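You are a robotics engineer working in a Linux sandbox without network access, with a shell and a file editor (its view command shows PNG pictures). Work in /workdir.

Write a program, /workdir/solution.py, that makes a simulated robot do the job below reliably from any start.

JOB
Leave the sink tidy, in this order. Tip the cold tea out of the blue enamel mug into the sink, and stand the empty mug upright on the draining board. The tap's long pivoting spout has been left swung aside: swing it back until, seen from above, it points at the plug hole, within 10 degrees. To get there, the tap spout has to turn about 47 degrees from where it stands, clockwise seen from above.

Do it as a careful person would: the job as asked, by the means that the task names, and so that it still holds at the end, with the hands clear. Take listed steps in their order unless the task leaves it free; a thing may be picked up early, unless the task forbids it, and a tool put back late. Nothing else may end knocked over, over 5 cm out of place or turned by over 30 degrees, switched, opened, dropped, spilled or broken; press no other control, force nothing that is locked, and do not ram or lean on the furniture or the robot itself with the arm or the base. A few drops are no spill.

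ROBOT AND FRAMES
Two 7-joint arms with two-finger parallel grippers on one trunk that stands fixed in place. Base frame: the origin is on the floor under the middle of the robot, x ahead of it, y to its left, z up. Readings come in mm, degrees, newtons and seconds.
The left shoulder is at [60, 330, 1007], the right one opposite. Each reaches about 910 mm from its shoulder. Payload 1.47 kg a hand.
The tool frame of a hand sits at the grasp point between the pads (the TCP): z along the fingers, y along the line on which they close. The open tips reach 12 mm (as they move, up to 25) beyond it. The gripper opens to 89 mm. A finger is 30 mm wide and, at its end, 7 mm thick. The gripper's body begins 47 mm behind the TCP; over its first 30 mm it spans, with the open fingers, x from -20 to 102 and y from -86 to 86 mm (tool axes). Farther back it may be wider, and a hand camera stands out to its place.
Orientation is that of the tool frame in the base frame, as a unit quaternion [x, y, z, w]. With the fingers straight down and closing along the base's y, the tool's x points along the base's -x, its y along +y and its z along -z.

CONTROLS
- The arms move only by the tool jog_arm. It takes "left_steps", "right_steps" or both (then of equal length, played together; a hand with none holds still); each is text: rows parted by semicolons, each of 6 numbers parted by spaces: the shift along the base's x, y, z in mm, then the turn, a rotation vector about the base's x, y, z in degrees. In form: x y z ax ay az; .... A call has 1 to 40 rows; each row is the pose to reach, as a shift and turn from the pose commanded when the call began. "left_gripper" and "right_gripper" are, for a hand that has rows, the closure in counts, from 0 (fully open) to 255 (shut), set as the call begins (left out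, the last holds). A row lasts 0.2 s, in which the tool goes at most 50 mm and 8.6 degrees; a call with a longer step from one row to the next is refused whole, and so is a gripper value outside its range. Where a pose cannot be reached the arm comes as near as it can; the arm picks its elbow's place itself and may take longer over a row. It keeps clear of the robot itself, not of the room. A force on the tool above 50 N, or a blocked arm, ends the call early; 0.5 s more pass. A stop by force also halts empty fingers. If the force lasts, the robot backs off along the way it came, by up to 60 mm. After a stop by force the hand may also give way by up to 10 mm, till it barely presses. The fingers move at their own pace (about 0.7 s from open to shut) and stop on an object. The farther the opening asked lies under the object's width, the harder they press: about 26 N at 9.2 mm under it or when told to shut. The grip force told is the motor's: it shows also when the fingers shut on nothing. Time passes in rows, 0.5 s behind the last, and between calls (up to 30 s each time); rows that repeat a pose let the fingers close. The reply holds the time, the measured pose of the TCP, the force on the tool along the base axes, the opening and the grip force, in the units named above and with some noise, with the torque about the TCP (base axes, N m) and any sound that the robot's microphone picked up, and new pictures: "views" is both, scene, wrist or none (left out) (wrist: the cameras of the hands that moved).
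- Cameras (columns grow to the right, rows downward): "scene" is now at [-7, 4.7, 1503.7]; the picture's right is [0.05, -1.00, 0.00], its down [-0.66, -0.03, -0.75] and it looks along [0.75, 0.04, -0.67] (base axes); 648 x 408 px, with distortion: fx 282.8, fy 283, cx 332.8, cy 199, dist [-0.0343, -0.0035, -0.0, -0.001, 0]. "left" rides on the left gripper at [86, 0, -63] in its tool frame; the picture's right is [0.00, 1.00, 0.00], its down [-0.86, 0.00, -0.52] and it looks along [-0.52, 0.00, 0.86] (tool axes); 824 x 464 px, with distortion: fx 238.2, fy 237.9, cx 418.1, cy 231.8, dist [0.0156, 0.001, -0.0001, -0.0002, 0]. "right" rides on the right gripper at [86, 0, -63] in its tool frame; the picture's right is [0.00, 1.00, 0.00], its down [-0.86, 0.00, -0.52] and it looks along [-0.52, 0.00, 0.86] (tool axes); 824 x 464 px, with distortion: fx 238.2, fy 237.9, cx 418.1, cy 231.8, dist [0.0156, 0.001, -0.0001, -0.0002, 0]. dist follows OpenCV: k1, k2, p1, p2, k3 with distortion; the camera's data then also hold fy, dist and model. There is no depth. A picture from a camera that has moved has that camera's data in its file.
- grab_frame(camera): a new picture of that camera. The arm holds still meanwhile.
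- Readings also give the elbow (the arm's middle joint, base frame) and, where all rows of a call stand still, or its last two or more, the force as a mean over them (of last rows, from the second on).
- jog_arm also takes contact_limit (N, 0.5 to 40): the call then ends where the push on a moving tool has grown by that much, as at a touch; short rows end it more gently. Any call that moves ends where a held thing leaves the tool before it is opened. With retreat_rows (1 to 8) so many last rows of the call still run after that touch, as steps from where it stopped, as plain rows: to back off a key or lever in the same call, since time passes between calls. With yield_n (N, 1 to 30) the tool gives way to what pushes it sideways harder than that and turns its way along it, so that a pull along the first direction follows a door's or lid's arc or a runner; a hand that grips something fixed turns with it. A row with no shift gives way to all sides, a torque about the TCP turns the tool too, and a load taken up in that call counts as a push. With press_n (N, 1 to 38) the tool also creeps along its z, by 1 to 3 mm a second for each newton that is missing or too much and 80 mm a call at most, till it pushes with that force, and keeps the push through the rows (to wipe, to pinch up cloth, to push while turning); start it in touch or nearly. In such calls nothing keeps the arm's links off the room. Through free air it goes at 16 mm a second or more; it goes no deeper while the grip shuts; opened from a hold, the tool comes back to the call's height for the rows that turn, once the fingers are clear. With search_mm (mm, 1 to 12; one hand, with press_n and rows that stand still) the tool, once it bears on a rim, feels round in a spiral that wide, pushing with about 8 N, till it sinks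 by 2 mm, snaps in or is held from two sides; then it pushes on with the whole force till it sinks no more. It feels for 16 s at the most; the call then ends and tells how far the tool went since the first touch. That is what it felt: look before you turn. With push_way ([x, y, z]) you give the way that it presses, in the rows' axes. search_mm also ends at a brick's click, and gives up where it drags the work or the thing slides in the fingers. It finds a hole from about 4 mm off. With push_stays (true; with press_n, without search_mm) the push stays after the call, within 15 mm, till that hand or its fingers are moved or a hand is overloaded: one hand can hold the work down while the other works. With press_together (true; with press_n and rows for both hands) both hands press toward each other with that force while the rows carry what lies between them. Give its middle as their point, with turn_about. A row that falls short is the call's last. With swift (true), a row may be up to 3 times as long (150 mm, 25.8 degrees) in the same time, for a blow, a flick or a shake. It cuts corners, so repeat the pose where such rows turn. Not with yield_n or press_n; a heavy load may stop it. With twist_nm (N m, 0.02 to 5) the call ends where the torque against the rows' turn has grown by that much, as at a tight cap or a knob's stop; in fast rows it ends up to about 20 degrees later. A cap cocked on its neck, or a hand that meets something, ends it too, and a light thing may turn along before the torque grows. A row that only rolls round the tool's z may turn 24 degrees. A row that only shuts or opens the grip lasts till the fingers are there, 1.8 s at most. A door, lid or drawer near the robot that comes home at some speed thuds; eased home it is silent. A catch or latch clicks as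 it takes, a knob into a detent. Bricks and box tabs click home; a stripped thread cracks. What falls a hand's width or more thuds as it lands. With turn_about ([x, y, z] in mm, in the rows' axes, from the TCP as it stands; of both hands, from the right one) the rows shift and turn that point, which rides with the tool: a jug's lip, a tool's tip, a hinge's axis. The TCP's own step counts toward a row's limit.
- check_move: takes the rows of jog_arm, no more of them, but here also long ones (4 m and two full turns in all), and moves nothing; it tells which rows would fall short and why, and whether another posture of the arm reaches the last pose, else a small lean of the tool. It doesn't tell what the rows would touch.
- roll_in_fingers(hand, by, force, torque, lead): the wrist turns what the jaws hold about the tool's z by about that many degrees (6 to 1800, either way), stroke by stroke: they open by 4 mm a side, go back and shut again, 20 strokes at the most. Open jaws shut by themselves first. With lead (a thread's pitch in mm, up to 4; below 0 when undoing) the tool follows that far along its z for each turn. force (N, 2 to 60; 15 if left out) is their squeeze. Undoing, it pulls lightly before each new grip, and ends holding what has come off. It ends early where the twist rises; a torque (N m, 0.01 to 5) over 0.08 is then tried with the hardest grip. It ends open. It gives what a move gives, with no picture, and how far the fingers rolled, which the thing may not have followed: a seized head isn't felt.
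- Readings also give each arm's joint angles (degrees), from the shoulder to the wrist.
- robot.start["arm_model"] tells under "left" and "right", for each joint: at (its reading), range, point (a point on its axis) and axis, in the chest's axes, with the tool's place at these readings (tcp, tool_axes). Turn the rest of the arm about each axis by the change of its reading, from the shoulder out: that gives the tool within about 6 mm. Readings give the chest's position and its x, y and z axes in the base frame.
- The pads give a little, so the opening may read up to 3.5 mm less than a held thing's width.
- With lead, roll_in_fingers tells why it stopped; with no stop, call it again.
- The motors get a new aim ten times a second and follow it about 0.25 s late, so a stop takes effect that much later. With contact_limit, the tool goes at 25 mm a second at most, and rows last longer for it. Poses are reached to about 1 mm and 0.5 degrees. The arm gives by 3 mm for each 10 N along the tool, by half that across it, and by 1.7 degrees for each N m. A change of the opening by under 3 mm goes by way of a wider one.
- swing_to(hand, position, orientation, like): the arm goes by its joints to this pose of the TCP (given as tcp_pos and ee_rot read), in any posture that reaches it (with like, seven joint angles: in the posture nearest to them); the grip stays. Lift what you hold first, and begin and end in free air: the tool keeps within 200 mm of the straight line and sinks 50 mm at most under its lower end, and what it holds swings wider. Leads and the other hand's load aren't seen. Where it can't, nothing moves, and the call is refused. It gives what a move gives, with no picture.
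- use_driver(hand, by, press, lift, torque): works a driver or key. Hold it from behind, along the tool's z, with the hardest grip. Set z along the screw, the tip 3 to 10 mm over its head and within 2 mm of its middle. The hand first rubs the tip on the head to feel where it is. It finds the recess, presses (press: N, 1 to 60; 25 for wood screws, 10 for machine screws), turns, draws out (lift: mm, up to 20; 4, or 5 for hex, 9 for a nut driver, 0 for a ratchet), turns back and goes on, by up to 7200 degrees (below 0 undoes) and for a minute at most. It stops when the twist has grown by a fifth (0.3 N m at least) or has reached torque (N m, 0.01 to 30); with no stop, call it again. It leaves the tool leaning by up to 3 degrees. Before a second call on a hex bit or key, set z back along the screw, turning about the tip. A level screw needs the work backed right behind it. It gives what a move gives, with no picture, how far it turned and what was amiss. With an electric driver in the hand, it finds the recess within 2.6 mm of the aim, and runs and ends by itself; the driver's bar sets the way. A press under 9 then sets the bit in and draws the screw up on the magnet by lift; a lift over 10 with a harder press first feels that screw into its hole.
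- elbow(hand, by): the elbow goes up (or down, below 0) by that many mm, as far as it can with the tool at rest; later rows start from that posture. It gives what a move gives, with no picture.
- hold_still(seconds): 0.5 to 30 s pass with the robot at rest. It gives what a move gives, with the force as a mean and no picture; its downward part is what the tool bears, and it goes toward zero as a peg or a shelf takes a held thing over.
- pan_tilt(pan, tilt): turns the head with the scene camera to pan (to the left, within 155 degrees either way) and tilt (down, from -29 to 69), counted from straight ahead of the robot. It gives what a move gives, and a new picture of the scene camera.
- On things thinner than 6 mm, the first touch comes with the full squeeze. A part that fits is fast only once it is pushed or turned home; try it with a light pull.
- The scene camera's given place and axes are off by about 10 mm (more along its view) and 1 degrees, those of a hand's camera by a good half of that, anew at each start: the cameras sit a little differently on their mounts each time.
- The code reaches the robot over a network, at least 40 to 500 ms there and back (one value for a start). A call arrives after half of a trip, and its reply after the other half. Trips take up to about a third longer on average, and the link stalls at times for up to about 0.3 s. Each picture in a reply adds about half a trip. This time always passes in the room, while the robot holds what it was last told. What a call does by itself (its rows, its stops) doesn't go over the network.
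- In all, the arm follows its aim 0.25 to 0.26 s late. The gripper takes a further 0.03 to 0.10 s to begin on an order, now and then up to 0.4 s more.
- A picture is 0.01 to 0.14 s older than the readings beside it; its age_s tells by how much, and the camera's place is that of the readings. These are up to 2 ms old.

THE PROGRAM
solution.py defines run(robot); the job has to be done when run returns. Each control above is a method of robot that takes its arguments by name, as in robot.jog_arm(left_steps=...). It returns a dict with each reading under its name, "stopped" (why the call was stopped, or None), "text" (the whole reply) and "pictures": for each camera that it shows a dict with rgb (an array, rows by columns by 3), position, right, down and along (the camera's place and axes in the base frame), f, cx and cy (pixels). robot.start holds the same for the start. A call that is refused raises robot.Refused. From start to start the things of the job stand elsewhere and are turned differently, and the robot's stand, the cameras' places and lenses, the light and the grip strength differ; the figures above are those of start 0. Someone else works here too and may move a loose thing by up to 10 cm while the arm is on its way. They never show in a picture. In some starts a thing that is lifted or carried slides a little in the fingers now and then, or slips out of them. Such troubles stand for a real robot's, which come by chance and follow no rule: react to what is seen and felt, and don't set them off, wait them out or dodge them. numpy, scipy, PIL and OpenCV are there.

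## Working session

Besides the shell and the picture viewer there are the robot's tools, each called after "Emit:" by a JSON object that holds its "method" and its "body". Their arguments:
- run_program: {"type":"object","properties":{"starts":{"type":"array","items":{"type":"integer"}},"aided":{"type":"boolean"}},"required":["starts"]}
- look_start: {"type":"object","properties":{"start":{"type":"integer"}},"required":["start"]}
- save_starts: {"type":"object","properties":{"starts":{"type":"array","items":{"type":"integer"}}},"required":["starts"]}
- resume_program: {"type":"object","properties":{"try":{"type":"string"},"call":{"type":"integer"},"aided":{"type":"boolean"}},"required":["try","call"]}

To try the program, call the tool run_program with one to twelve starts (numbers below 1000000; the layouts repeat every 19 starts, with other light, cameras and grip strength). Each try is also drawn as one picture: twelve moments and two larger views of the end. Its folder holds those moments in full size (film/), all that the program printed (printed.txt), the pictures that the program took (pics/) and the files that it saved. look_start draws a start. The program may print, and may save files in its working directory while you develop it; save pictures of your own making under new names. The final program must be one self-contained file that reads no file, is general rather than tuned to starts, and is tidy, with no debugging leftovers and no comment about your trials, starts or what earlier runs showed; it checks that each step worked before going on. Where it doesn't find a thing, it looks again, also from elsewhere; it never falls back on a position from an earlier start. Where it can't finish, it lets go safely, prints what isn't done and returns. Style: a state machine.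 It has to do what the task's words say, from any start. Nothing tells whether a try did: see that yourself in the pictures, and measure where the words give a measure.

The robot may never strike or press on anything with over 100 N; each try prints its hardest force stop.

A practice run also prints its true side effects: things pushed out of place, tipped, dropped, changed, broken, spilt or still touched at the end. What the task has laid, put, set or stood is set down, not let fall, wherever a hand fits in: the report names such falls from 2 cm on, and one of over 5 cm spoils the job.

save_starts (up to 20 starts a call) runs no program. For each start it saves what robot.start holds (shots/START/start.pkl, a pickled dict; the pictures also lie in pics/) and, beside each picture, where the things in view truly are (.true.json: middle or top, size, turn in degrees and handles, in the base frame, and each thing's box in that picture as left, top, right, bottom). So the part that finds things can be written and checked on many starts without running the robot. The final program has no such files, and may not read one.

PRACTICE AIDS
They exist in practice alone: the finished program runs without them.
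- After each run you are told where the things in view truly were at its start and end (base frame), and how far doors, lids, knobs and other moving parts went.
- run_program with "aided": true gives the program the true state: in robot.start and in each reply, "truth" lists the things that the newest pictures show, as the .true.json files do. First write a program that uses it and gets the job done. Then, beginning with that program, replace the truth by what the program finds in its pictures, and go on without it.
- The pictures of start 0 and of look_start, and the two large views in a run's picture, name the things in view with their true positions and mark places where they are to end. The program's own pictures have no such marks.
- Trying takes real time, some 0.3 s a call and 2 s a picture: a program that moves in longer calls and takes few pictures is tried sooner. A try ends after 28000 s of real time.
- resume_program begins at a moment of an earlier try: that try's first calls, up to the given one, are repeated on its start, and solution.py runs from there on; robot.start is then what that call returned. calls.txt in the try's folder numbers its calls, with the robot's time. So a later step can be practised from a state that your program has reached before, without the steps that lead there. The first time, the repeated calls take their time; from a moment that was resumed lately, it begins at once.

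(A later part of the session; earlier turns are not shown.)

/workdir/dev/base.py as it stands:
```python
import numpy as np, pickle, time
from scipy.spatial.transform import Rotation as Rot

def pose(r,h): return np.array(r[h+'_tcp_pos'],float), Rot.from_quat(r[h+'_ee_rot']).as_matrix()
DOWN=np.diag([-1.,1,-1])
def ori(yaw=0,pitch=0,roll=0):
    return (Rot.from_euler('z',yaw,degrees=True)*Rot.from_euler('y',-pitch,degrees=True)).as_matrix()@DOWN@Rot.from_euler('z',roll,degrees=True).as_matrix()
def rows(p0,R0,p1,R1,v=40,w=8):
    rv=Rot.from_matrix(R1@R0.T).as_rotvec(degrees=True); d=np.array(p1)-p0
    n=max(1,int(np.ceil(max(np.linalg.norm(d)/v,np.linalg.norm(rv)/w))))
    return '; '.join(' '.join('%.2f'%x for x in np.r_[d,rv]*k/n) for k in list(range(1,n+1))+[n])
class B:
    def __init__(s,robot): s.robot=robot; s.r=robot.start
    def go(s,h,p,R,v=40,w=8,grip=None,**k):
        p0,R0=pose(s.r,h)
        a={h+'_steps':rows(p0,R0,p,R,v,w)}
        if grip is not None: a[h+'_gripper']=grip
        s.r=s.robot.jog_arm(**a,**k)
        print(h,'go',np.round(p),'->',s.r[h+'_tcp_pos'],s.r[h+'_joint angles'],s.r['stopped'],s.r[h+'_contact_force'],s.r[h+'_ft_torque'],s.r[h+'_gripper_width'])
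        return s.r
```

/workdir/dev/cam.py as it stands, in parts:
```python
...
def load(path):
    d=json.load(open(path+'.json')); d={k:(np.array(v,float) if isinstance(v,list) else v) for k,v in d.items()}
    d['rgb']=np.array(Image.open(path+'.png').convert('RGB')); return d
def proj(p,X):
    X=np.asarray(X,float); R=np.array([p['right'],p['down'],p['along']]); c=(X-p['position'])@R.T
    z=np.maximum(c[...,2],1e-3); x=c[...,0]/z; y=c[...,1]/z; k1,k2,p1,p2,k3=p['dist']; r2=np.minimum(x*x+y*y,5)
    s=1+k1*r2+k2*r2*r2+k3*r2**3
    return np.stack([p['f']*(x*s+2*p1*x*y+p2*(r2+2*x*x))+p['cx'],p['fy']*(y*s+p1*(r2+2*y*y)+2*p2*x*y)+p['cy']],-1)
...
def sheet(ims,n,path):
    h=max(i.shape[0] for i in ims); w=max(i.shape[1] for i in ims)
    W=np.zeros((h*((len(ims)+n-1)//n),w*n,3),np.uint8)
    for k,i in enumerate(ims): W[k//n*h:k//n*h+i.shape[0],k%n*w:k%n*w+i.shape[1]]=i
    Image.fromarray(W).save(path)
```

View /workdir/runs/003_start0/film.png

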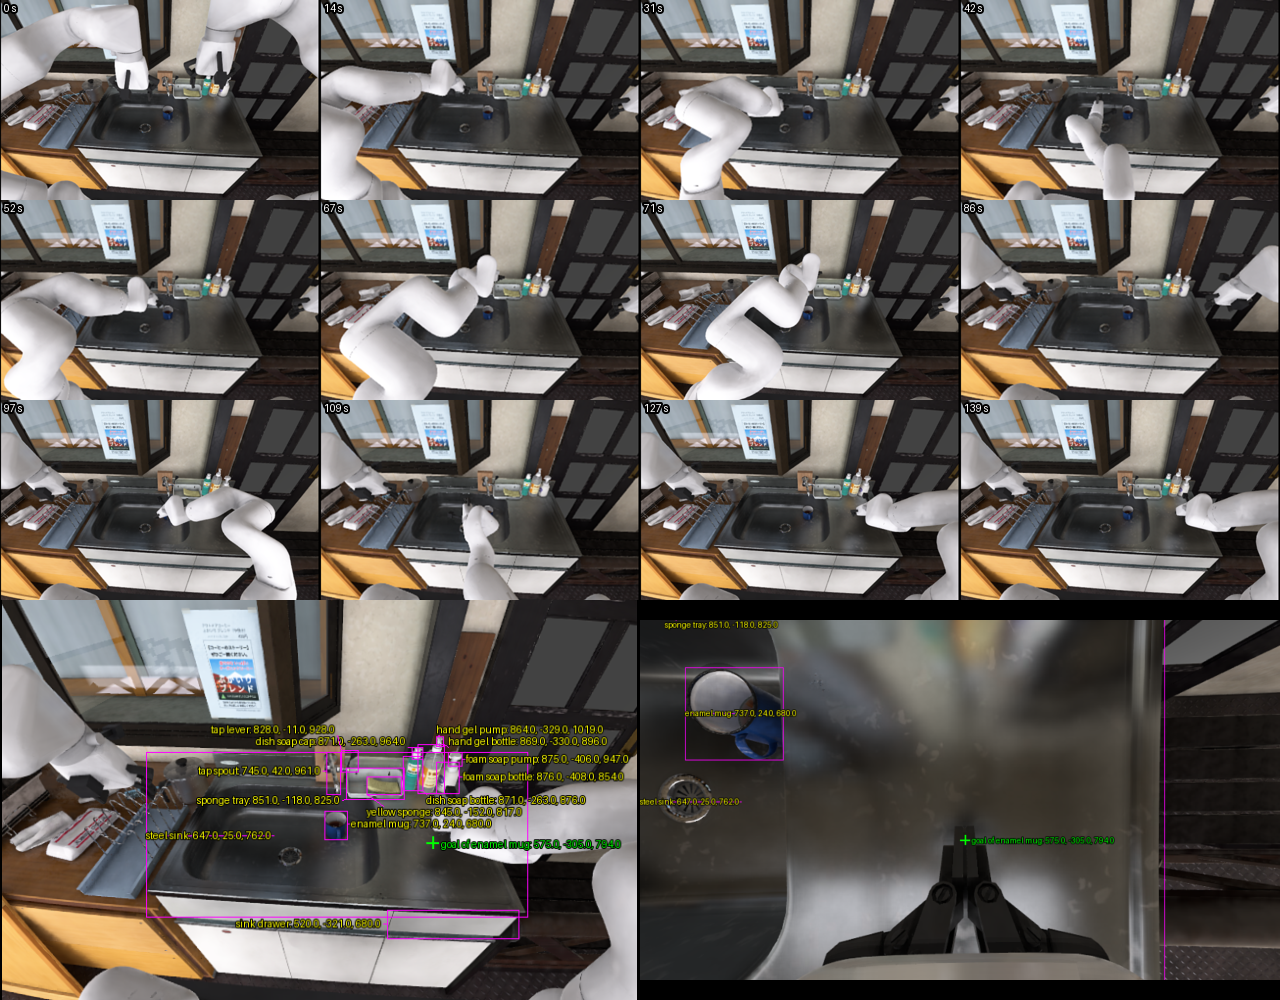

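```bash
cd /workdir/dev; cat > kin.py <<'EOF'
import numpy as np, pickle
from scipy.spatial.transform import Rotation as Rot
def skew(a): return np.array([[0,-a[2],a[1]],[a[2],0,-a[0]],[-a[1],a[0],0]])
class Arm:
    def __init__(s,start,h):
        m=start['arm_model'][h]; c=np.array(start['chest position'])
        s.at=np.radians(m['at']); s.rng=np.radians(m['range']); s.pt=np.array(m['point'])+c; s.ax=np.array(m['axis']); s.ax/=np.linalg.norm(s.ax,axis=1)[:,None]
        s.tcp=np.array(m['tcp'])+c; s.R=np.array(m['tool_axes']).T
        s.K=[skew(a) for a in s.ax]; s.K2=[k@k for k in s.K]
    def fk(s,q):
        R=np.eye(3); t=np.zeros(3); P=[];A=[]
        for i in range(7):
            P.append(R@s.pt[i]+t); A.append(R@s.ax[i]); d=q[i]-s.at[i]
            Ri=np.eye(3)+np.sin(d)*s.K[i]+(1-np.cos(d))*s.K2[i]
            t=t+R@(s.pt[i]-Ri@s.pt[i]); R=R@Ri
        p=R@s.tcp+t; P=np.array(P);A=np.array(A)
        return p,R@s.R,P,np.r_[np.cross(A,p-P).T/1000,A.T]
EOF
python3 -c "
from kin import *
L=pickle.load(open('../runs/003_start0/log.pkl','rb')); st=L[0][4]
np.set_printoptions(precision=2,suppress=True,linewidth=200)
arms={h:Arm(st,h) for h in ['left','right']}
for h in arms:
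    p,R,P,J=arms[h].fk(np.zeros(7)); print(h,p,R,P,J[3:].T,sep='\n')
prev={}
for tag,h,p,R,r in L:
    a=arms[h]; q=np.radians(r[h+'_joint angles']); pf,Rf,P,J=a.fk(q)
    if tag=='jog':
        q0,p0,R0=prev[h]; qq=q0.copy(); rv=Rot.from_matrix(Rf@R0.T).as_rotvec()
        for k in range(1,31):
            pk=p0+(pf-p0)*k/30; Rk=Rot.from_rotvec(rv*k/30).as_matrix()@R0
            for it in range(2):
                pp,RR,_,J=a.fk(qq); e=np.r_[(pk-pp)/1000,Rot.from_matrix(Rk@RR.T).as_rotvec()]; qq+=np.linalg.pinv(J)@e
        n=np.linalg.svd(J)[2][-1]; n*=np.sign(n[2])
        print(h,pf-r[h+'_tcp_pos'],np.degrees(q),'null dev %.1f'%np.degrees(n@(q-qq)),n,'elbow',P[3])
    prev[h]=(q,pf,Rf)
"
```

```text
left
[ -40.86  329.89 1889.4 ]
[[-1.  0.  0.]
 [-0. -1.  0.]
 [ 0.  0.  1.]]
[[  60.1   329.9  1007.  ]
 [  60.1   329.9  1007.  ]
 [  60.12  329.9  1300.02]
 [ 112.64  329.93 1300.  ]
 [  35.13  329.86 1642.5 ]
 [  35.13  329.86 1642.5 ]
 [ -40.88  329.9  1739.6 ]]
[[ 0.  0. -1.]
 [ 0.  1.  0.]
 [-0. -0. -1.]
 [ 0.  1.  0.]
 [-0.  0. -1.]
 [ 0.  1.  0.]
 [-0. -0. -1.]]
right
[ -40.96 -330.06 1889.38]
[[-1. -0. -0.]
 [ 0. -1.  0.]
 [-0.  0.  1.]]
[[  60.1  -330.1  1007.  ]
 [  60.1  -330.1  1007.  ]
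 [  60.13 -330.08 1300.03]
 [ 112.55 -330.09 1300.02]
 [  35.04 -330.07 1642.58]
 [  35.04 -330.07 1642.58]
 [ -40.97 -330.09 1739.58]]
[[ 0.  0.  1.]
 [-0.  1.  0.]
 [-0. -0.  1.]
 [-0.  1.  0.]
 [ 0. -0.  1.]
 [-0.  1. -0.]
 [-0.  0.  1.]]
left [ 0.16 -0.03 -0.14] [ 50.8 -26.1 -32.  130.1 -29.8  45.9  30.7] null dev 1.1 [-0.65  0.17  0.51  0.04  0.42 -0.16 -0.3 ] elbow [  25.51  416.41 1289.72]
left [ 0.3  -0.78  0.33] [ 55.3 -13.9 -40.  127.4 -22.5  35.1  22.4] null dev 0.7 [-0.66  0.13  0.61  0.02  0.33 -0.08 -0.24] elbow [  70.04  374.89 1301.09]
left [0.5  0.23 0.42] [ 60.    1.8 -46.8 122.   -0.5  26.8   3.9] null dev -0.8 [-0.7  -0.02  0.71 -0.   -0.07  0.    0.05] elbow [ 115.84  309.96 1298.73]
left [0.79 0.45 0.25] [ 56.4   6.9 -44.3 126.9  10.3  18.4  -5.3] null dev 0.8 [-0.66 -0.08  0.65  0.01 -0.29 -0.02  0.22] elbow [ 130.8   289.81 1293.36]
left [ 0.5  -0.6   0.43] [ 46.7  13.6 -33.7 129.5  27.2  10.1 -20.1] null dev 0.2 [-0.55 -0.1   0.52  0.05 -0.51 -0.07  0.39] elbow [ 157.7   268.85 1281.51]
left [ 0.54  0.9  -0.13] [ 34.1  20.1 -19.4 128.6  45.9   3.6 -37.3] null dev -5.1 [-0.45 -0.07  0.41  0.08 -0.62 -0.11  0.48] elbow [ 191.8   261.82 1265.13]
left [ 0.01 -0.58  0.08] [ 11.7  27.6   4.7 125.4  59.1  -5.5 -55.3] null dev 0.3 [-0.27 -0.02  0.23  0.13 -0.7  -0.11  0.6 ] elbow [ 237.6   288.77 1242.4 ]
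left [ 0.24  0.49 -0.08] [ -4.9  27.6  18.7 125.4  56.4  -2.1 -70.7] null dev 1.1 [-0.36  0.03  0.33  0.12 -0.66 -0.14  0.54] elbow [ 240.73  328.51 1243.6 ]
left [-0.12 -0.26 -0.11] [-10.2  27.6  20.5 123.8  55.    7.  -84.3] null dev -4.7 [-0.46  0.07  0.45  0.09 -0.59 -0.17  0.43] elbow [ 239.88  343.58 1243.85]
left [-0.12  0.65 -0.03] [-13.4  28.1  20.2 121.5  48.4  16.1 -91.9] null dev 0.4 [-0.53  0.08  0.55  0.07 -0.51 -0.19  0.34] elbow [ 240.87  354.34 1242.23]
left [ 0.7  -0.1   0.28] [ -3.4  26.7  13.6 123.8  48.7   8.  -71.8] null dev 0.4 [-0.49  0.03  0.48  0.08 -0.57 -0.16  0.41] elbow [ 237.79  328.11 1245.81]
left [-0.12  0.22 -0.57] [ 14.2  26.4  -2.  125.3  43.9   4.7 -45. ] null dev 0.7 [-0.43 -0.03  0.4   0.09 -0.63 -0.13  0.48] elbow [ 232.44  288.2  1246.1 ]
left [ 0.17 -0.21 -0.13] [ 37.2  29.5 -24.9 124.   36.3   9.1 -14.7] null dev 0.7 [-0.4  -0.11  0.37  0.08 -0.66 -0.13  0.49] elbow [ 221.43  235.22 1238.55]
left [0.12 0.91 0.16] [ 52.2  35.3 -40.5 120.9  32.9  17.3   9.9] null dev 0.5 [-0.37 -0.2   0.36  0.07 -0.67 -0.16  0.47] elbow [ 210.81  191.27 1223.05]
left [ 0.32 -0.44  0.06] [ 56.4  25.8 -43.2 126.1  27.5  14.7   4. ] null dev 0.7 [-0.4  -0.18  0.37  0.06 -0.65 -0.12  0.48] elbow [ 179.7   214.88 1254.13]
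left [ 0.03 -0.45 -0.37] [ 62.4  16.1 -48.7 130.   18.9  14.2   0.2] null dev 0.8 [-0.47 -0.16  0.44  0.04 -0.6  -0.07  0.44] elbow [ 148.15  246.67 1278.9 ]
left [ 0.    0.05 -0.23] [ 67.3   6.2 -53.1 131.8   8.3  14.8  -1.4] null dev 1.2 [-0.64 -0.1   0.62  0.01 -0.36 -0.02  0.27] elbow [ 123.17  288.   1294.88]
left [-0.05 -0.71 -0.1 ] [ 85.6  10.9 -71.8 135.2 -12.5   6.8   8.1] null dev -8.0 [-0.4  -0.15  0.34 -0.04 -0.66  0.05  0.51] elbow [ 115.33  262.43 1291.62]
left [ 0.18  0.32 -0.15] [ 95.7  22.6 -82.7 138.7 -19.3  -2.1   9.7] null dev -1.2 [ 0.06  0.08  0.06  0.05  0.77 -0.03 -0.63] elbow [ 100.13  206.56 1274.94]
left [ 0.01  0.46 -0.75] [ 98.3  38.7 -85.8 142.1 -20.6 -13.5   8.6] null dev 0.0 [ 0.02 -0.07  0.15  0.06  0.73  0.01 -0.66] elbow [  85.04  138.09 1233.27]
left [ 0.32 -0.55 -0.04] [ 98.2  56.9 -86.  145.  -17.8 -26.4   6.5] null dev 0.3 [-0.   -0.24  0.2   0.05  0.65  0.06 -0.69] elbow [  76.64   77.51 1163.95]
left [ 0.14  0.47 -0.22] [ 97.5  73.9 -85.  147.1 -11.5 -37.7   3.4] null dev 0.4 [-0.02 -0.37  0.24  0.04  0.55  0.06 -0.71] elbow [  75.04   42.71 1083.87]
left [ 0.47  0.74 -0.43] [ 95.7  90.8 -83.  148.2  -2.1 -48.6  -0.6] null dev 0.5 [-0.06 -0.48  0.25  0.01  0.44  0.02 -0.72] elbow [ 82.86  33.28 996.52]
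left [ 0.09  0.39 -0.48] [ 91.9 103.  -79.1 147.1  12.3 -58.2  -9.9] null dev 7.5 [-0.1  -0.55  0.24 -0.03  0.31 -0.09 -0.72] elbow [102.23  45.08 931.42]
left [ 0.14 -0.11  0.34] [ 85.2 106.1 -75.5 143.6  24.6 -69.4 -27. ] null dev 17.0 [-0.15 -0.61  0.2  -0.07  0.15 -0.21 -0.7 ] elbow [134.    57.26 913.12]
left [ 0.03 -0.51 -0.31] [ 79.2   8.9 -64.6 131.3  17.   15.6  -8.3] null dev -2.8 [-0.54 -0.17  0.52  0.03 -0.51 -0.05  0.38] elbow [ 119.37  272.41 1292.99]
left [ 0.35  0.58 -0.31] [ 78.1  11.9 -56.3 127.8  20.1  16.6  -9.5] null dev 1.8 [-0.51 -0.18  0.5   0.04 -0.54 -0.07  0.4 ] elbow [ 121.2  251.9 1287.7]
left [0.33 0.05 0.32] [ 76.4  15.9 -48.3 122.1  23.3  18.6 -11. ] null dev 1.6 [-0.51 -0.18  0.52  0.04 -0.54 -0.09  0.38] elbow [ 125.    228.45 1279.22]
left [ 0.   -0.33  0.1 ] [ 75.9  22.2 -42.8 113.6  28.   21.6 -14.6] null dev -2.5 [-0.49 -0.17  0.53  0.05 -0.55 -0.11  0.38] elbow [ 130.38  196.62 1263.72]
left [ 0.3   0.43 -0.44] [ 72.5  27.9 -35.8 103.2  29.8  25.9 -16.3] null dev 1.7 [-0.46 -0.18  0.55  0.05 -0.56 -0.14  0.35] elbow [ 141.96  172.48 1246.01]
left [ 0.28 -0.14  0.15] [ 71.7  36.4 -32.8  90.3  31.7  30.5 -17.6] null dev -2.2 [-0.42 -0.16  0.56  0.05 -0.59 -0.15  0.34] elbow [ 152.87  140.02 1216.64]
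left [ 0.24  0.16 -0.41] [ 67.8  45.8 -27.6  73.2  30.8  36.7 -17.5] null dev 1.7 [-0.36 -0.15  0.59  0.05 -0.62 -0.16  0.3 ] elbow [ 174.27  114.57 1177.9 ]
left [0.64 0.51 0.35] [ 75.8  36.5 -38.7  87.6  28.3  31.4  -8.7] null dev -1.9 [-0.39 -0.19  0.55  0.05 -0.61 -0.13  0.35] elbow [ 142.78  137.06 1218.15]
left [0.4  0.09 0.59] [ 84.1  30.1 -50.6  98.2  21.9  26.5   3.3] null dev 1.7 [-0.36 -0.24  0.48  0.04 -0.64 -0.12  0.4 ] elbow [ 118.54  159.22 1243.78]
left [0.52 0.16 0.2 ] [ 92.5  29.4 -65.  102.5  17.4  26.2  14.2] null dev -1.0 [-0.27 -0.29  0.39  0.04 -0.69 -0.09  0.46] elbow [ 100.54  164.81 1251.38]
left [-0.05 -0.25 -0.52] [100.   30.  -78.8 106.   13.4  27.4  23.9] null dev 1.3 [-0.12 -0.35  0.25  0.03 -0.74 -0.09  0.49] elbow [  83.86  167.98 1255.65]
left [ 0.29  0.63 -0.25] [ 81.9  41.2 -69.7  91.3  17.5  34.2  30.5] null dev 0.7 [-0.18 -0.34  0.39  0.04 -0.71 -0.11  0.43] elbow [ 137.98  132.2  1215.46]
left [ 0.18 -0.32 -0.04] [ 75.2  13.5 -58.1 113.1  17.2  15.7  -4.8] null dev 1.1 [-0.45 -0.19  0.48  0.03 -0.59 -0.07  0.42] elbow [ 127.58  249.07 1285.43]
left [ 0.11 -0.92  0.16] [ 56.1   0.5 -46.1 117.8  44.1  25.8 -58.9] null dev 3.5 [-0.71 -0.01  0.71  0.   -0.02 -0.01  0.01] elbow [ 113.26  318.67 1299.67]
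left [ 0.17 -0.41  0.3 ] [ 37.5 -23.6 -32.1 131.4  -1.1  33.4 -15. ] null dev -3.9 [-0.59  0.13  0.53 -0.    0.48  0.   -0.35] elbow [  16.39  398.66 1293.31]
left [-0.09  0.17 -0.2 ] [ 21.6 -37.2 -22.9 132.3 -11.1  54.8  -0.5] null dev 0.7 [-0.63  0.16  0.44  0.02  0.48 -0.08 -0.38] elbow [ -61.23  399.96 1269.64]
left [-0.02  0.04 -0.7 ] [ 11.3 -44.8 -20.5 127.7 -16.4  75.3   5.6] null dev -0.5 [-0.69  0.17  0.37  0.03  0.43 -0.14 -0.4 ] elbow [-104.51  381.59 1249.57]
right [-0.43  0.06 -0.11] [ 24.9 -42.6 -19.7 131.  -15.1  73.3  10.5] null dev 0.2 [-0.68  0.16  0.41  0.03  0.42 -0.12 -0.39] elbow [ -79.39 -414.34 1256.11]
right [ 0.03 -0.03  0.35] [ 32.2 -28.8 -14.8 132.2 -11.1  52.7  13.2] null dev 1.7 [-0.66  0.09  0.53  0.02  0.4  -0.06 -0.31] elbow [ -14.61 -392.98 1288.2 ]
right [ 0.17 -0.58  0.1 ] [ 37.5  -8.3 -11.2 123.3  -8.2  35.3  11.5] null dev 1.5 [-0.7   0.02  0.68  0.    0.18 -0.01 -0.13] elbow [  73.13 -332.93 1304.37]
right [ 0.45 -0.33  0.44] [ 38.5   2.1 -10.3 123.3  -5.   24.7   8.3] null dev 0.4 [-0.7  -0.    0.71 -0.   -0.06  0.    0.04] elbow [ 114.69 -298.64 1297.93]
right [-0.16  0.32 -0.16] [ 38.   13.1  -7.4 119.9  -0.3  17.5   4.2] null dev 0.5 [-0.62 -0.02  0.62 -0.   -0.38  0.    0.28] elbow [ 156.5  -263.34 1280.6 ]
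right [-0.61  0.49 -0.57] [ 38.8  25.9  -5.8 113.4   5.2  11.1  -1.9] null dev -5.1 [-0.44 -0.01  0.41  0.   -0.64 -0.01  0.48] elbow [ 199.74 -224.61 1247.79]
right [-0.08  0.19  0.48] [ 37.7  38.8  -2.5 104.    5.2   7.1  -3.9] null dev 0.2 [-0.3  -0.01  0.26  0.01 -0.73 -0.02  0.56] elbow [ 239.07 -194.64 1202.53]
right [0.05 0.04 0.  ] [ 43.4  34.1  -5.5 104.    4.4  12.    0.6] null dev 0.1 [-0.38 -0.02  0.37  0.01 -0.68 -0.02  0.5 ] elbow [ 214.31 -191.16 1220.37]
right [-0.03  0.41  0.54] [ 49.3  30.4  -8.8 101.8   2.1  18.2   6. ] null dev 0.2 [-0.45 -0.04  0.48  0.   -0.62 -0.01  0.43] elbow [ 192.01 -189.01 1233.5 ]
right [-0.05  0.43  0.61] [ 53.9  27.6 -10.8  98.3  -0.4  24.8  10.8] null dev 0.2 [-0.5  -0.04  0.56 -0.   -0.55  0.    0.36] elbow [ 174.91 -189.3  1242.81]
right [-0.13  0.35 -0.06] [ 64.3  28.1 -21.5 101.7 -16.7  19.3  16.4] null dev 0.3 [-0.47 -0.08  0.51 -0.03 -0.59  0.07  0.4 ] elbow [ 155.91 -175.28 1242.5 ]
right [ 0.17 -0.29 -0.36] [ 75.7  30.9 -34.9 104.3 -33.   12.8  22.9] null dev 0.4 [-0.39 -0.13  0.43 -0.07 -0.65  0.13  0.45] elbow [ 135.43 -155.93 1236.34]
right [-0.07  0.53  0.4 ] [ 89.3  37.3 -52.  106.1 -47.8   6.3  31.7] null dev 0.6 [-0.27 -0.18  0.32 -0.1  -0.71  0.18  0.5 ] elbow [ 103.86 -127.37 1220.52]
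right [ 0.24 -0.77 -0.58] [103.4  55.8 -73.8 108.  -54.   -6.6  41.1] null dev -2.9 [-0.07 -0.1   0.05 -0.14 -0.74  0.1   0.64] elbow [  50.96  -74.69 1159.59]
right [ 0.15  0.13 -0.07] [108.5  82.3 -90.5 110.7 -46.1 -23.2  43.8] null dev -0.3 [ 0.03 -0.23  0.23  0.14  0.55  0.14 -0.74] elbow [  17.65  -38.17 1046.7 ]
right [ 0.11 -0.56 -0.38] [108.  104.4 -99.6 114.2 -31.5 -33.4  38.5] null dev 0.7 [ 0.08 -0.34  0.34  0.1   0.43  0.16 -0.74] elbow [ 20.83 -42.16 942.59]
right [-0.15  0.15 -0.09] [ 106.2  117.5 -101.1  117.8  -10.6  -38.7   20.9] null dev 15.5 [ 0.15 -0.36  0.42  0.05  0.37  0.09 -0.73] elbow [ 35.64 -61.7  880.64]
right [-0.28 -0.32  0.02] [103.1 117.5 -92.8 116.6  16.8 -45.  -14.9] null dev 39.3 [ 0.17 -0.37  0.46 -0.01  0.34 -0.02 -0.71] elbow [ 51.87 -63.95 873.96]
right [-0.03  0.31 -0.31] [ 74.   32.2 -34.   97.2  23.2  27.1  -4.6] null dev -6.7 [-0.45 -0.14  0.54  0.04 -0.59 -0.09  0.38] elbow [ 141.44 -152.72 1231.78]
right [-0.39  0.37 -0.1 ] [ 76.1  21.6 -40.2 116.5  19.8  18.2  -2.1] null dev 2.3 [-0.46 -0.16  0.48  0.04 -0.59 -0.08  0.42] elbow [ 127.78 -197.36 1264.69]
right [ 0.32 -0.36  0.3 ] [ 77.7  12.7 -49.6 130.5  13.3  11.8   1.3] null dev 2.3 [-0.49 -0.14  0.45  0.03 -0.58 -0.05  0.44] elbow [ 119.87 -243.26 1285.37]
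right [ 0.37 -0.56  0.19] [ 76.3   8.  -59.  138.6  11.6   7.9  -0.7] null dev -2.5 [-0.52 -0.12  0.45  0.02 -0.57 -0.03  0.44] elbow [ 119.73 -275.13 1293.4 ]
right [ 0.08 -0.14  0.11] [ 58.7   7.2 -52.7 141.2  19.5   5.1 -11.5] null dev 2.3 [-0.51 -0.11  0.44  0.04 -0.58 -0.05  0.45] elbow [ 131.18 -293.43 1293.72]
```

```bash
cd /workdir/dev; cat >> cam.py <<'EOF'
def plane(p,o,a,b,a0,a1,b0,b1,res=0.5,grid=20,gain=1.3):
    As=np.arange(a0,a1,res); Bs=np.arange(b1,b0,-res); A,B=np.meshgrid(As,Bs)
    uv=proj(p,np.array(o)+A[...,None]*np.array(a)+B[...,None]*np.array(b)).astype(np.float32)
    im=cv2.remap(p['rgb'],uv[...,0],uv[...,1],cv2.INTER_CUBIC); im=(255*(im/255.)**(1/gain)).astype(np.uint8); q=im.copy()
    for x in range(int(np.ceil(a0/grid))*grid,a1,grid):
        c=int((x-a0)/res); cv2.line(q,(c,0),(c,q.shape[0]),(255,255,0),1); cv2.putText(im,str(x),(c+1,10),0,.35,(255,0,0))
    for y in range(int(np.ceil(b0/grid))*grid,b1,grid):
        r=int((b1-y)/res); cv2.line(q,(0,r),(q.shape[1],r),(255,255,0),1); cv2.putText(im,str(y),(0,r-2),0,.35,(255,0,0))
    return cv2.addWeighted(im,.75,q,.25,0)
EOF
python3 -c "
from cam import *
P=lambda r,n:load(f'../runs/{r}_start0/pics/'+n)
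sheet([P('003',n)['rgb'] for n in ['004_left','008_left','053_left','055_left','058_left','037_left']],2,'/tmp/a.png')
d=np.array([np.cos(np.radians(192.9)),np.sin(np.radians(192.9)),0])
sheet([plane(P(*k),[828,61,0],d,[0,0,1],-80,240,820,1040) for k in [('003','058_left'),('003','008_left'),('002','010_left'),('002','014_right'),('003','037_left'),('002','013_right')]],2,'/tmp/b.png')
"
```

```text
(no output)
```

View /tmp/a.png

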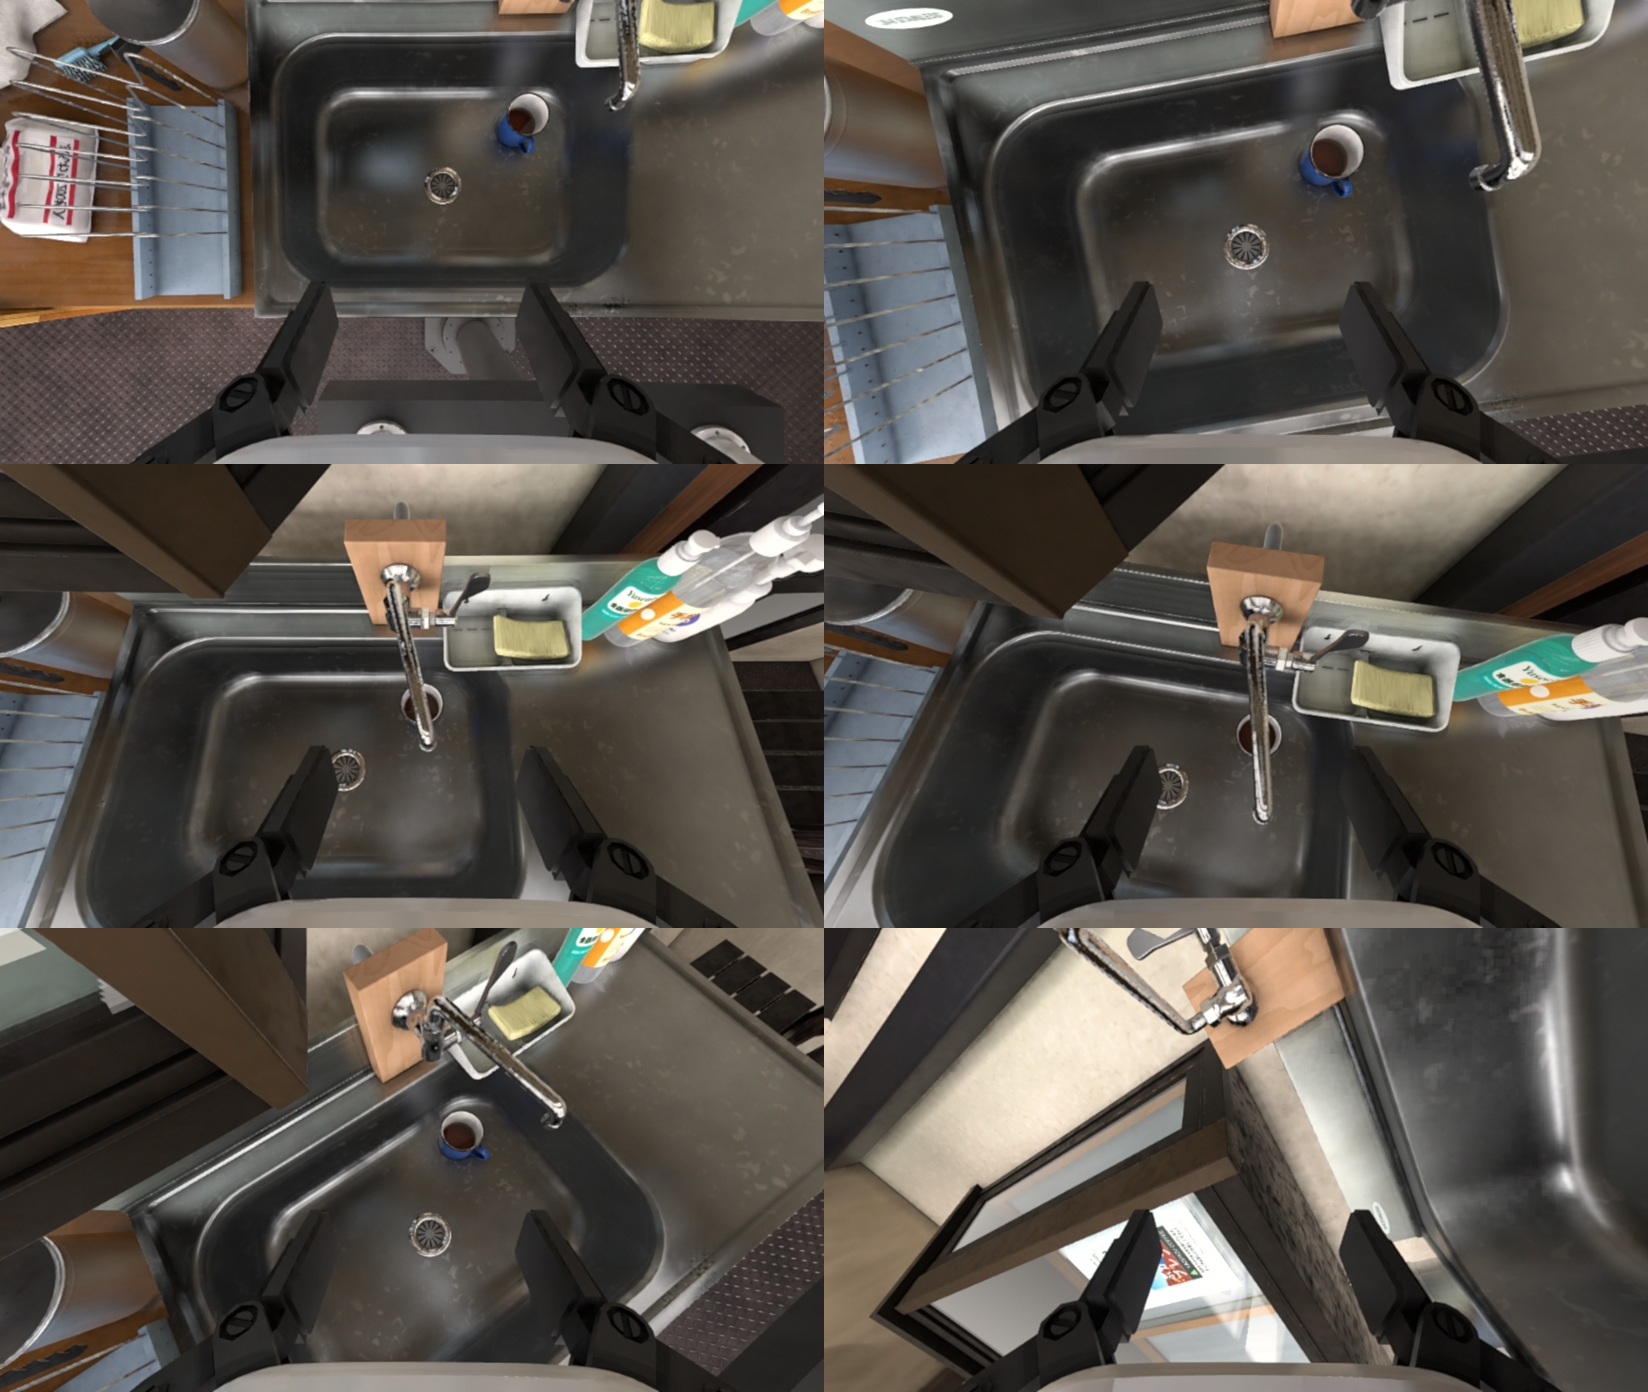

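View /tmp/b.png

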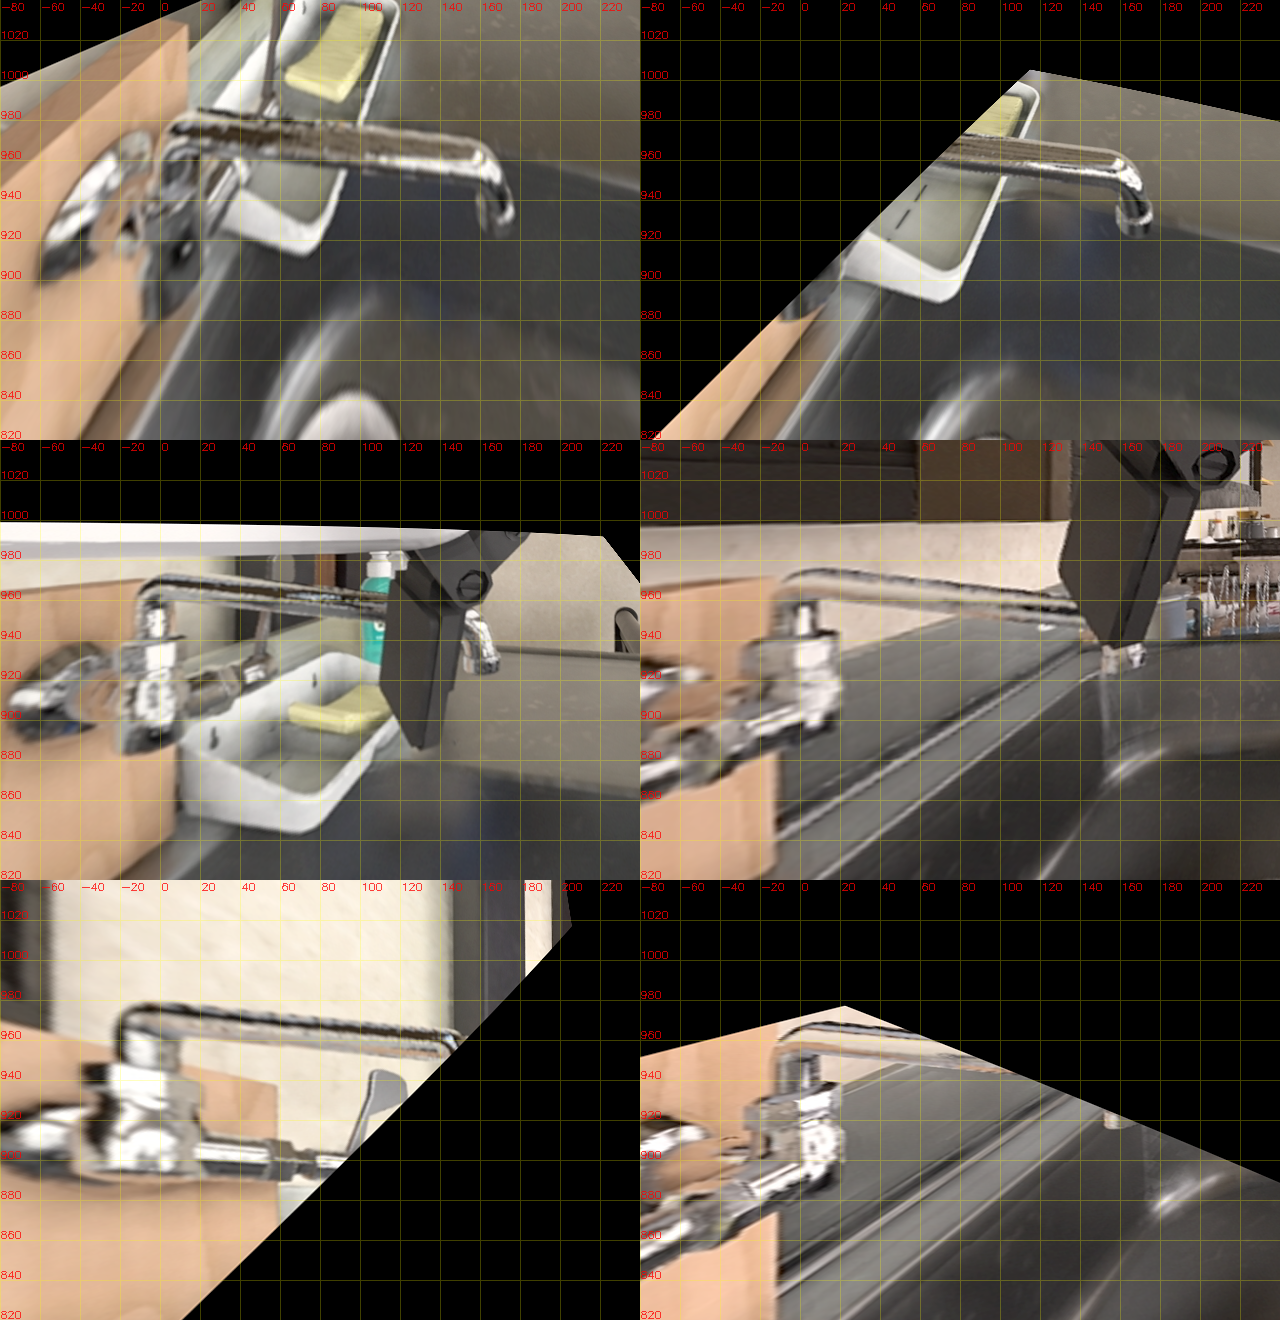

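```bash
cd /workdir; cat dev/base.py > solution.py; cat >> solution.py <<'EOF'
def run(robot):
    b=B(robot)
    def swing(h,p,R,like):
        b.r=robot.swing_to(hand=h,position=list(p),orientation=Rot.from_matrix(R).as_quat().tolist(),like=like)
        print('swing',b.r['t'],b.r[h+'_joint angles'],b.r['stopped'])
    swing('right',[400,-330,1150],ori(30,60,180),[10,-20,0,120,0,40,0])
    swing('left',[500,100,1000],ori(0,0,180),[40,0,0,90,0,80,0])
    b.go('right',[480,-230,1100],ori(90,115,180),views='both')
    b.go('left',[500,100,1000],ori(0,0,180),grip=120); b.go('right',[480,-230,1100],ori(90,115,180),views='wrist')
    b.go('left',[500,100,1000],ori(0,0,90),grip=0); b.go('right',[480,-230,1100],ori(90,115,180),views='both')
    b.go('left',[500,100,1000],ori(0,0,90),grip=120); b.go('right',[480,-230,1100],ori(90,115,180),views='wrist')
    b.go('left',[500,100,1000],ori(0,0,90),grip=255); b.go('right',[480,-230,1100],ori(90,115,180),views='wrist')
    b.go('left',[480,330,1100],ori(0,30,180),grip=0)
    b.go('left',[520,400,1100],ori(0,90,180),views='wrist')
    b.go('left',[520,200,1100],ori(0,90,180),views='wrist')
    b.go('left',[520,200,1000],ori(40,70,180),views='wrist')
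    b.go('left',[560,350,1000],ori(60,60,180),views='wrist')
    b.go('left',[400,450,1150],ori(0,20,180))
    b.go('right',[600,-100,1100],ori(60,100,180),views='wrist')
    b.go('right',[550,-100,1000],ori(20,90,180),views='wrist')
    b.go('right',[550,-300,1000],ori(0,90,180),views='wrist')
    b.go('right',[500,-200,1150],ori(0,35,180),views='wrist')
    r=robot.pan_tilt(pan=0,tilt=15)
    r=robot.pan_tilt(pan=60,tilt=30)
    r=robot.pan_tilt(pan=-60,tilt=30)
EOF
```

```text
(no output)
```

Emit:
{"method": "run_program", "body": {"starts": [0]}}

```text
start 0: the program ran to its end; ended at 54 s after 24 calls; force stops 0; side effects: none; picture: runs/004_start0/film.png
truly, at the start (base frame, mm): enamel mug middle [737.0, 24.0, 680.0], turned -168.0 degrees; steel sink middle [647.0, 25.0, 762.0], turned -90.0 degrees; draining board top [575.0, -305.0, 794.0], turned -90.0 degrees; tap spout middle [745.0, 42.0, 961.0], turned to 40.0 degrees (shut 0.0, open 40.0)
truly, at the end (base frame, mm): enamel mug middle [737.0, 24.0, 680.0], turned -168.0 degrees; steel sink middle [647.0, 25.0, 762.0], turned -90.0 degrees; draining board top [575.0, -305.0, 794.0], turned -90.0 degrees; tap spout middle [745.0, 42.0, 961.0], turned to 40.0 degrees (shut 0.0, open 40.0); dish soap cap middle [871.0, -263.0, 964.0], turned -102.0 degrees; tap lever middle [828.0, -11.0, 928.0], turned to -0.0 degrees (shut 0.0, open 80.0)
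truly, parts that move: tap spout turns from 0 (shut) to 40 (open) degrees: 40 at the start, 40 to 40 on the way, 40 at the end; tap lever turns from 0 (shut) to 80 (open) degrees: -0 at the start, -0 to -0 on the way, -0 at the end; hand gel pump slides from 0 (shut) to 12 (open) mm: -0 at the start, -0 to -0 on the way, -0 at the end; sink drawer slides from 0 (shut) to 330 (open) mm: 0 at the start, 0 to 0 on the way, 0 at the end; foam soap pump slides from 0 (shut) to 14 (open) mm: -0 at the start, -0 to -0 on the way, -0 at the end
.03, 0.04] 46.9
right go [ 480 -230 1100] -> [480.5, -229.9, 1100.6] [87.0, -91.9, -87.9, 133.3, 29.6, 52.8, -106.9] None [-0.4, 0.3, 0.0] [-0.02, 0.01, 0.01] 88.6
left go [ 500  100 1000] -> [499.7, 99.6, 999.8] [45.0, 4.2, -17.8, 106.9, 1.1, 69.1, 116.6] None [-0.5, 0.4, -1.3] [0.03, -0.02, 0.01] 88.9
right go [ 480 -230 1100] -> [480.3, -230.9, 1100.6] [86.8, -91.7, -87.9, 133.4, 29.8, 52.7, -106.5] None [-0.2, -0.1, 0.1] [0.02, 0.0, 0.0] 88.6
left go [ 500  100 1000] -> [499.7, 99.7, 999.8] [45.0, 4.1, -17.8, 106.9, 1.1, 69.1, 117.0] None [-0.1, 0.2, 0.4] [-0.02, -0.01, -0.01] 47.1
right go [ 480 -230 1100] -> [480.3, -229.7, 1099.7] [86.9, -91.8, -88.0, 133.5, 29.7, 52.6, -106.7] None [0.4, 0.0, -0.1] [0.0, 0.03, -0.04] 88.6
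left go [ 500  100 1000] -> [500.3, 99.9, 1001.2] [44.8, 4.1, -17.8, 106.6, 1.6, 69.4, 116.4] None [-0.3, -0.1, -0.4] [-0.02, -0.01, 0.02] 0.3
right go [ 480 -230 1100] -> [480.3, -229.8, 1099.7] [87.0, -91.9, -88.0, 133.3, 29.5, 52.8, -107.0] None [0.7, -0.7, -0.9] [0.0, 0.0, -0.01] 88.6
left go [ 480  330 1100] -> [479.5, 329.6, 1098.2] [41.4, -41.2, -31.3, 136.0, -32.7, 53.5, 25.0] None [-0.3, 0.3, 0.1] [-0.02, 0.0, -0.01] 88.4
left go [ 520  400 1100] -> [522.1, 400.2, 1102.2] [-33.6, -7.6, 11.7, 161.9, -24.2, -66.8, 11.7] None [0.1, -0.1, 0.5] [-0.02, 0.06, -0.01] 88.4
left go [ 520  200 1100] -> [518.3, 201.9, 1097.9] [-10.7, -2.6, 45.2, 157.0, 37.5, -68.9, -13.7] None [0.4, 0.7, 0.3] [0.02, -0.01, -0.01] 88.4
left go [ 520  200 1000] -> [520.9, 197.9, 1001.1] [13.0, 31.5, 40.4, 116.4, 89.3, -89.3, -38.8] None [0.4, 0.6, -0.5] [0.03, 0.04, -0.03] 88.4
left go [ 560  350 1000] -> [561.6, 350.0, 1000.8] [0.7, 29.2, 31.4, 104.8, 101.3, -79.3, -51.1] None [-0.1, 0.5, 0.6] [0.02, 0.01, -0.03] 88.4
left go [ 400  450 1150] -> [399.2, 450.6, 1148.7] [64.6, -25.7, -59.0, 94.4, 156.2, -78.8, -175.2] None [0.3, 0.7, 0.1] [0.02, -0.01, 0.01] 88.4
right go [ 600 -100 1100] -> [599.4, -100.8, 1098.8] [117.3, -96.8, -73.3, 133.7, 36.0, -12.6, -121.9] None [0.5, 0.5, 0.0] [0.0, 0.01, 0.0] 88.6
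right go [ 550 -100 1000] -> [551.3, -98.7, 1001.2] [143.9, -103.7, -85.1, 144.9, -3.5, -87.5, -104.1] None [0.2, 0.3, -0.4] [-0.01, -0.01, 0.01] 88.6
right go [ 550 -300 1000] -> [549.2, -300.3, 998.9] [116.5, -96.8, -89.3, 155.6, -2.3, -92.2, -96.4] None [-1.0, -0.6, -0.3] [-0.01, -0.01, -0.03] 88.6
right go [ 500 -200 1150] -> [498.9, -199.3, 1152.7] [135.7, -38.7, -66.9, 94.4, 112.3, -85.6, -115.2] None [-0.4, 0.0, 0.1] [-0.02, 0.03, -0.02] 88.6
```

```bash
cd /workdir/dev; ls ../runs/004_start0/pics | grep png | tr '\n' ' '; python3 -c "
from cam import *
import glob
fs=sorted(f[:-4] for f in glob.glob('../runs/004_start0/pics/*.png'))
rs=[f for f in fs if 'right' in f][1:]
ims=[plane(load(f),[500,100,1000],[1,0,0],[0,0,1],-160,160,-40,360,res=.6) for f in rs[:5]]
sheet(ims,3,'/tmp/b.png')
fs=[f for f in fs if 'left' in f][1:]+rs[5:]+[f for f in fs if 'scene' in f][-3:]
print(fs)
sheet([load(f)['rgb'] for f in fs[:6]],2,'/tmp/a.png'); sheet([load(f)['rgb'] for f in fs[6:]],2,'/tmp/c.png')
"
```

```text
000_left.png 000_right.png 000_scene.png 004_right.png 004_scene.png 006_right.png 009_right.png 009_scene.png 011_right.png 013_right.png 016_left.png 017_left.png 018_left.png 020_left.png 023_right.png 024_right.png 025_right.png 027_right.png 028_scene.png 029_scene.png 030_scene.png ['../runs/004_start0/pics/016_left', '../runs/004_start0/pics/017_left', '../runs/004_start0/pics/018_left', '../runs/004_start0/pics/020_left', '../runs/004_start0/pics/023_right', '../runs/004_start0/pics/024_right', '../runs/004_start0/pics/025_right', '../runs/004_start0/pics/027_right', '../runs/004_start0/pics/028_scene', '../runs/004_start0/pics/029_scene', '../runs/004_start0/pics/030_scene']
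```

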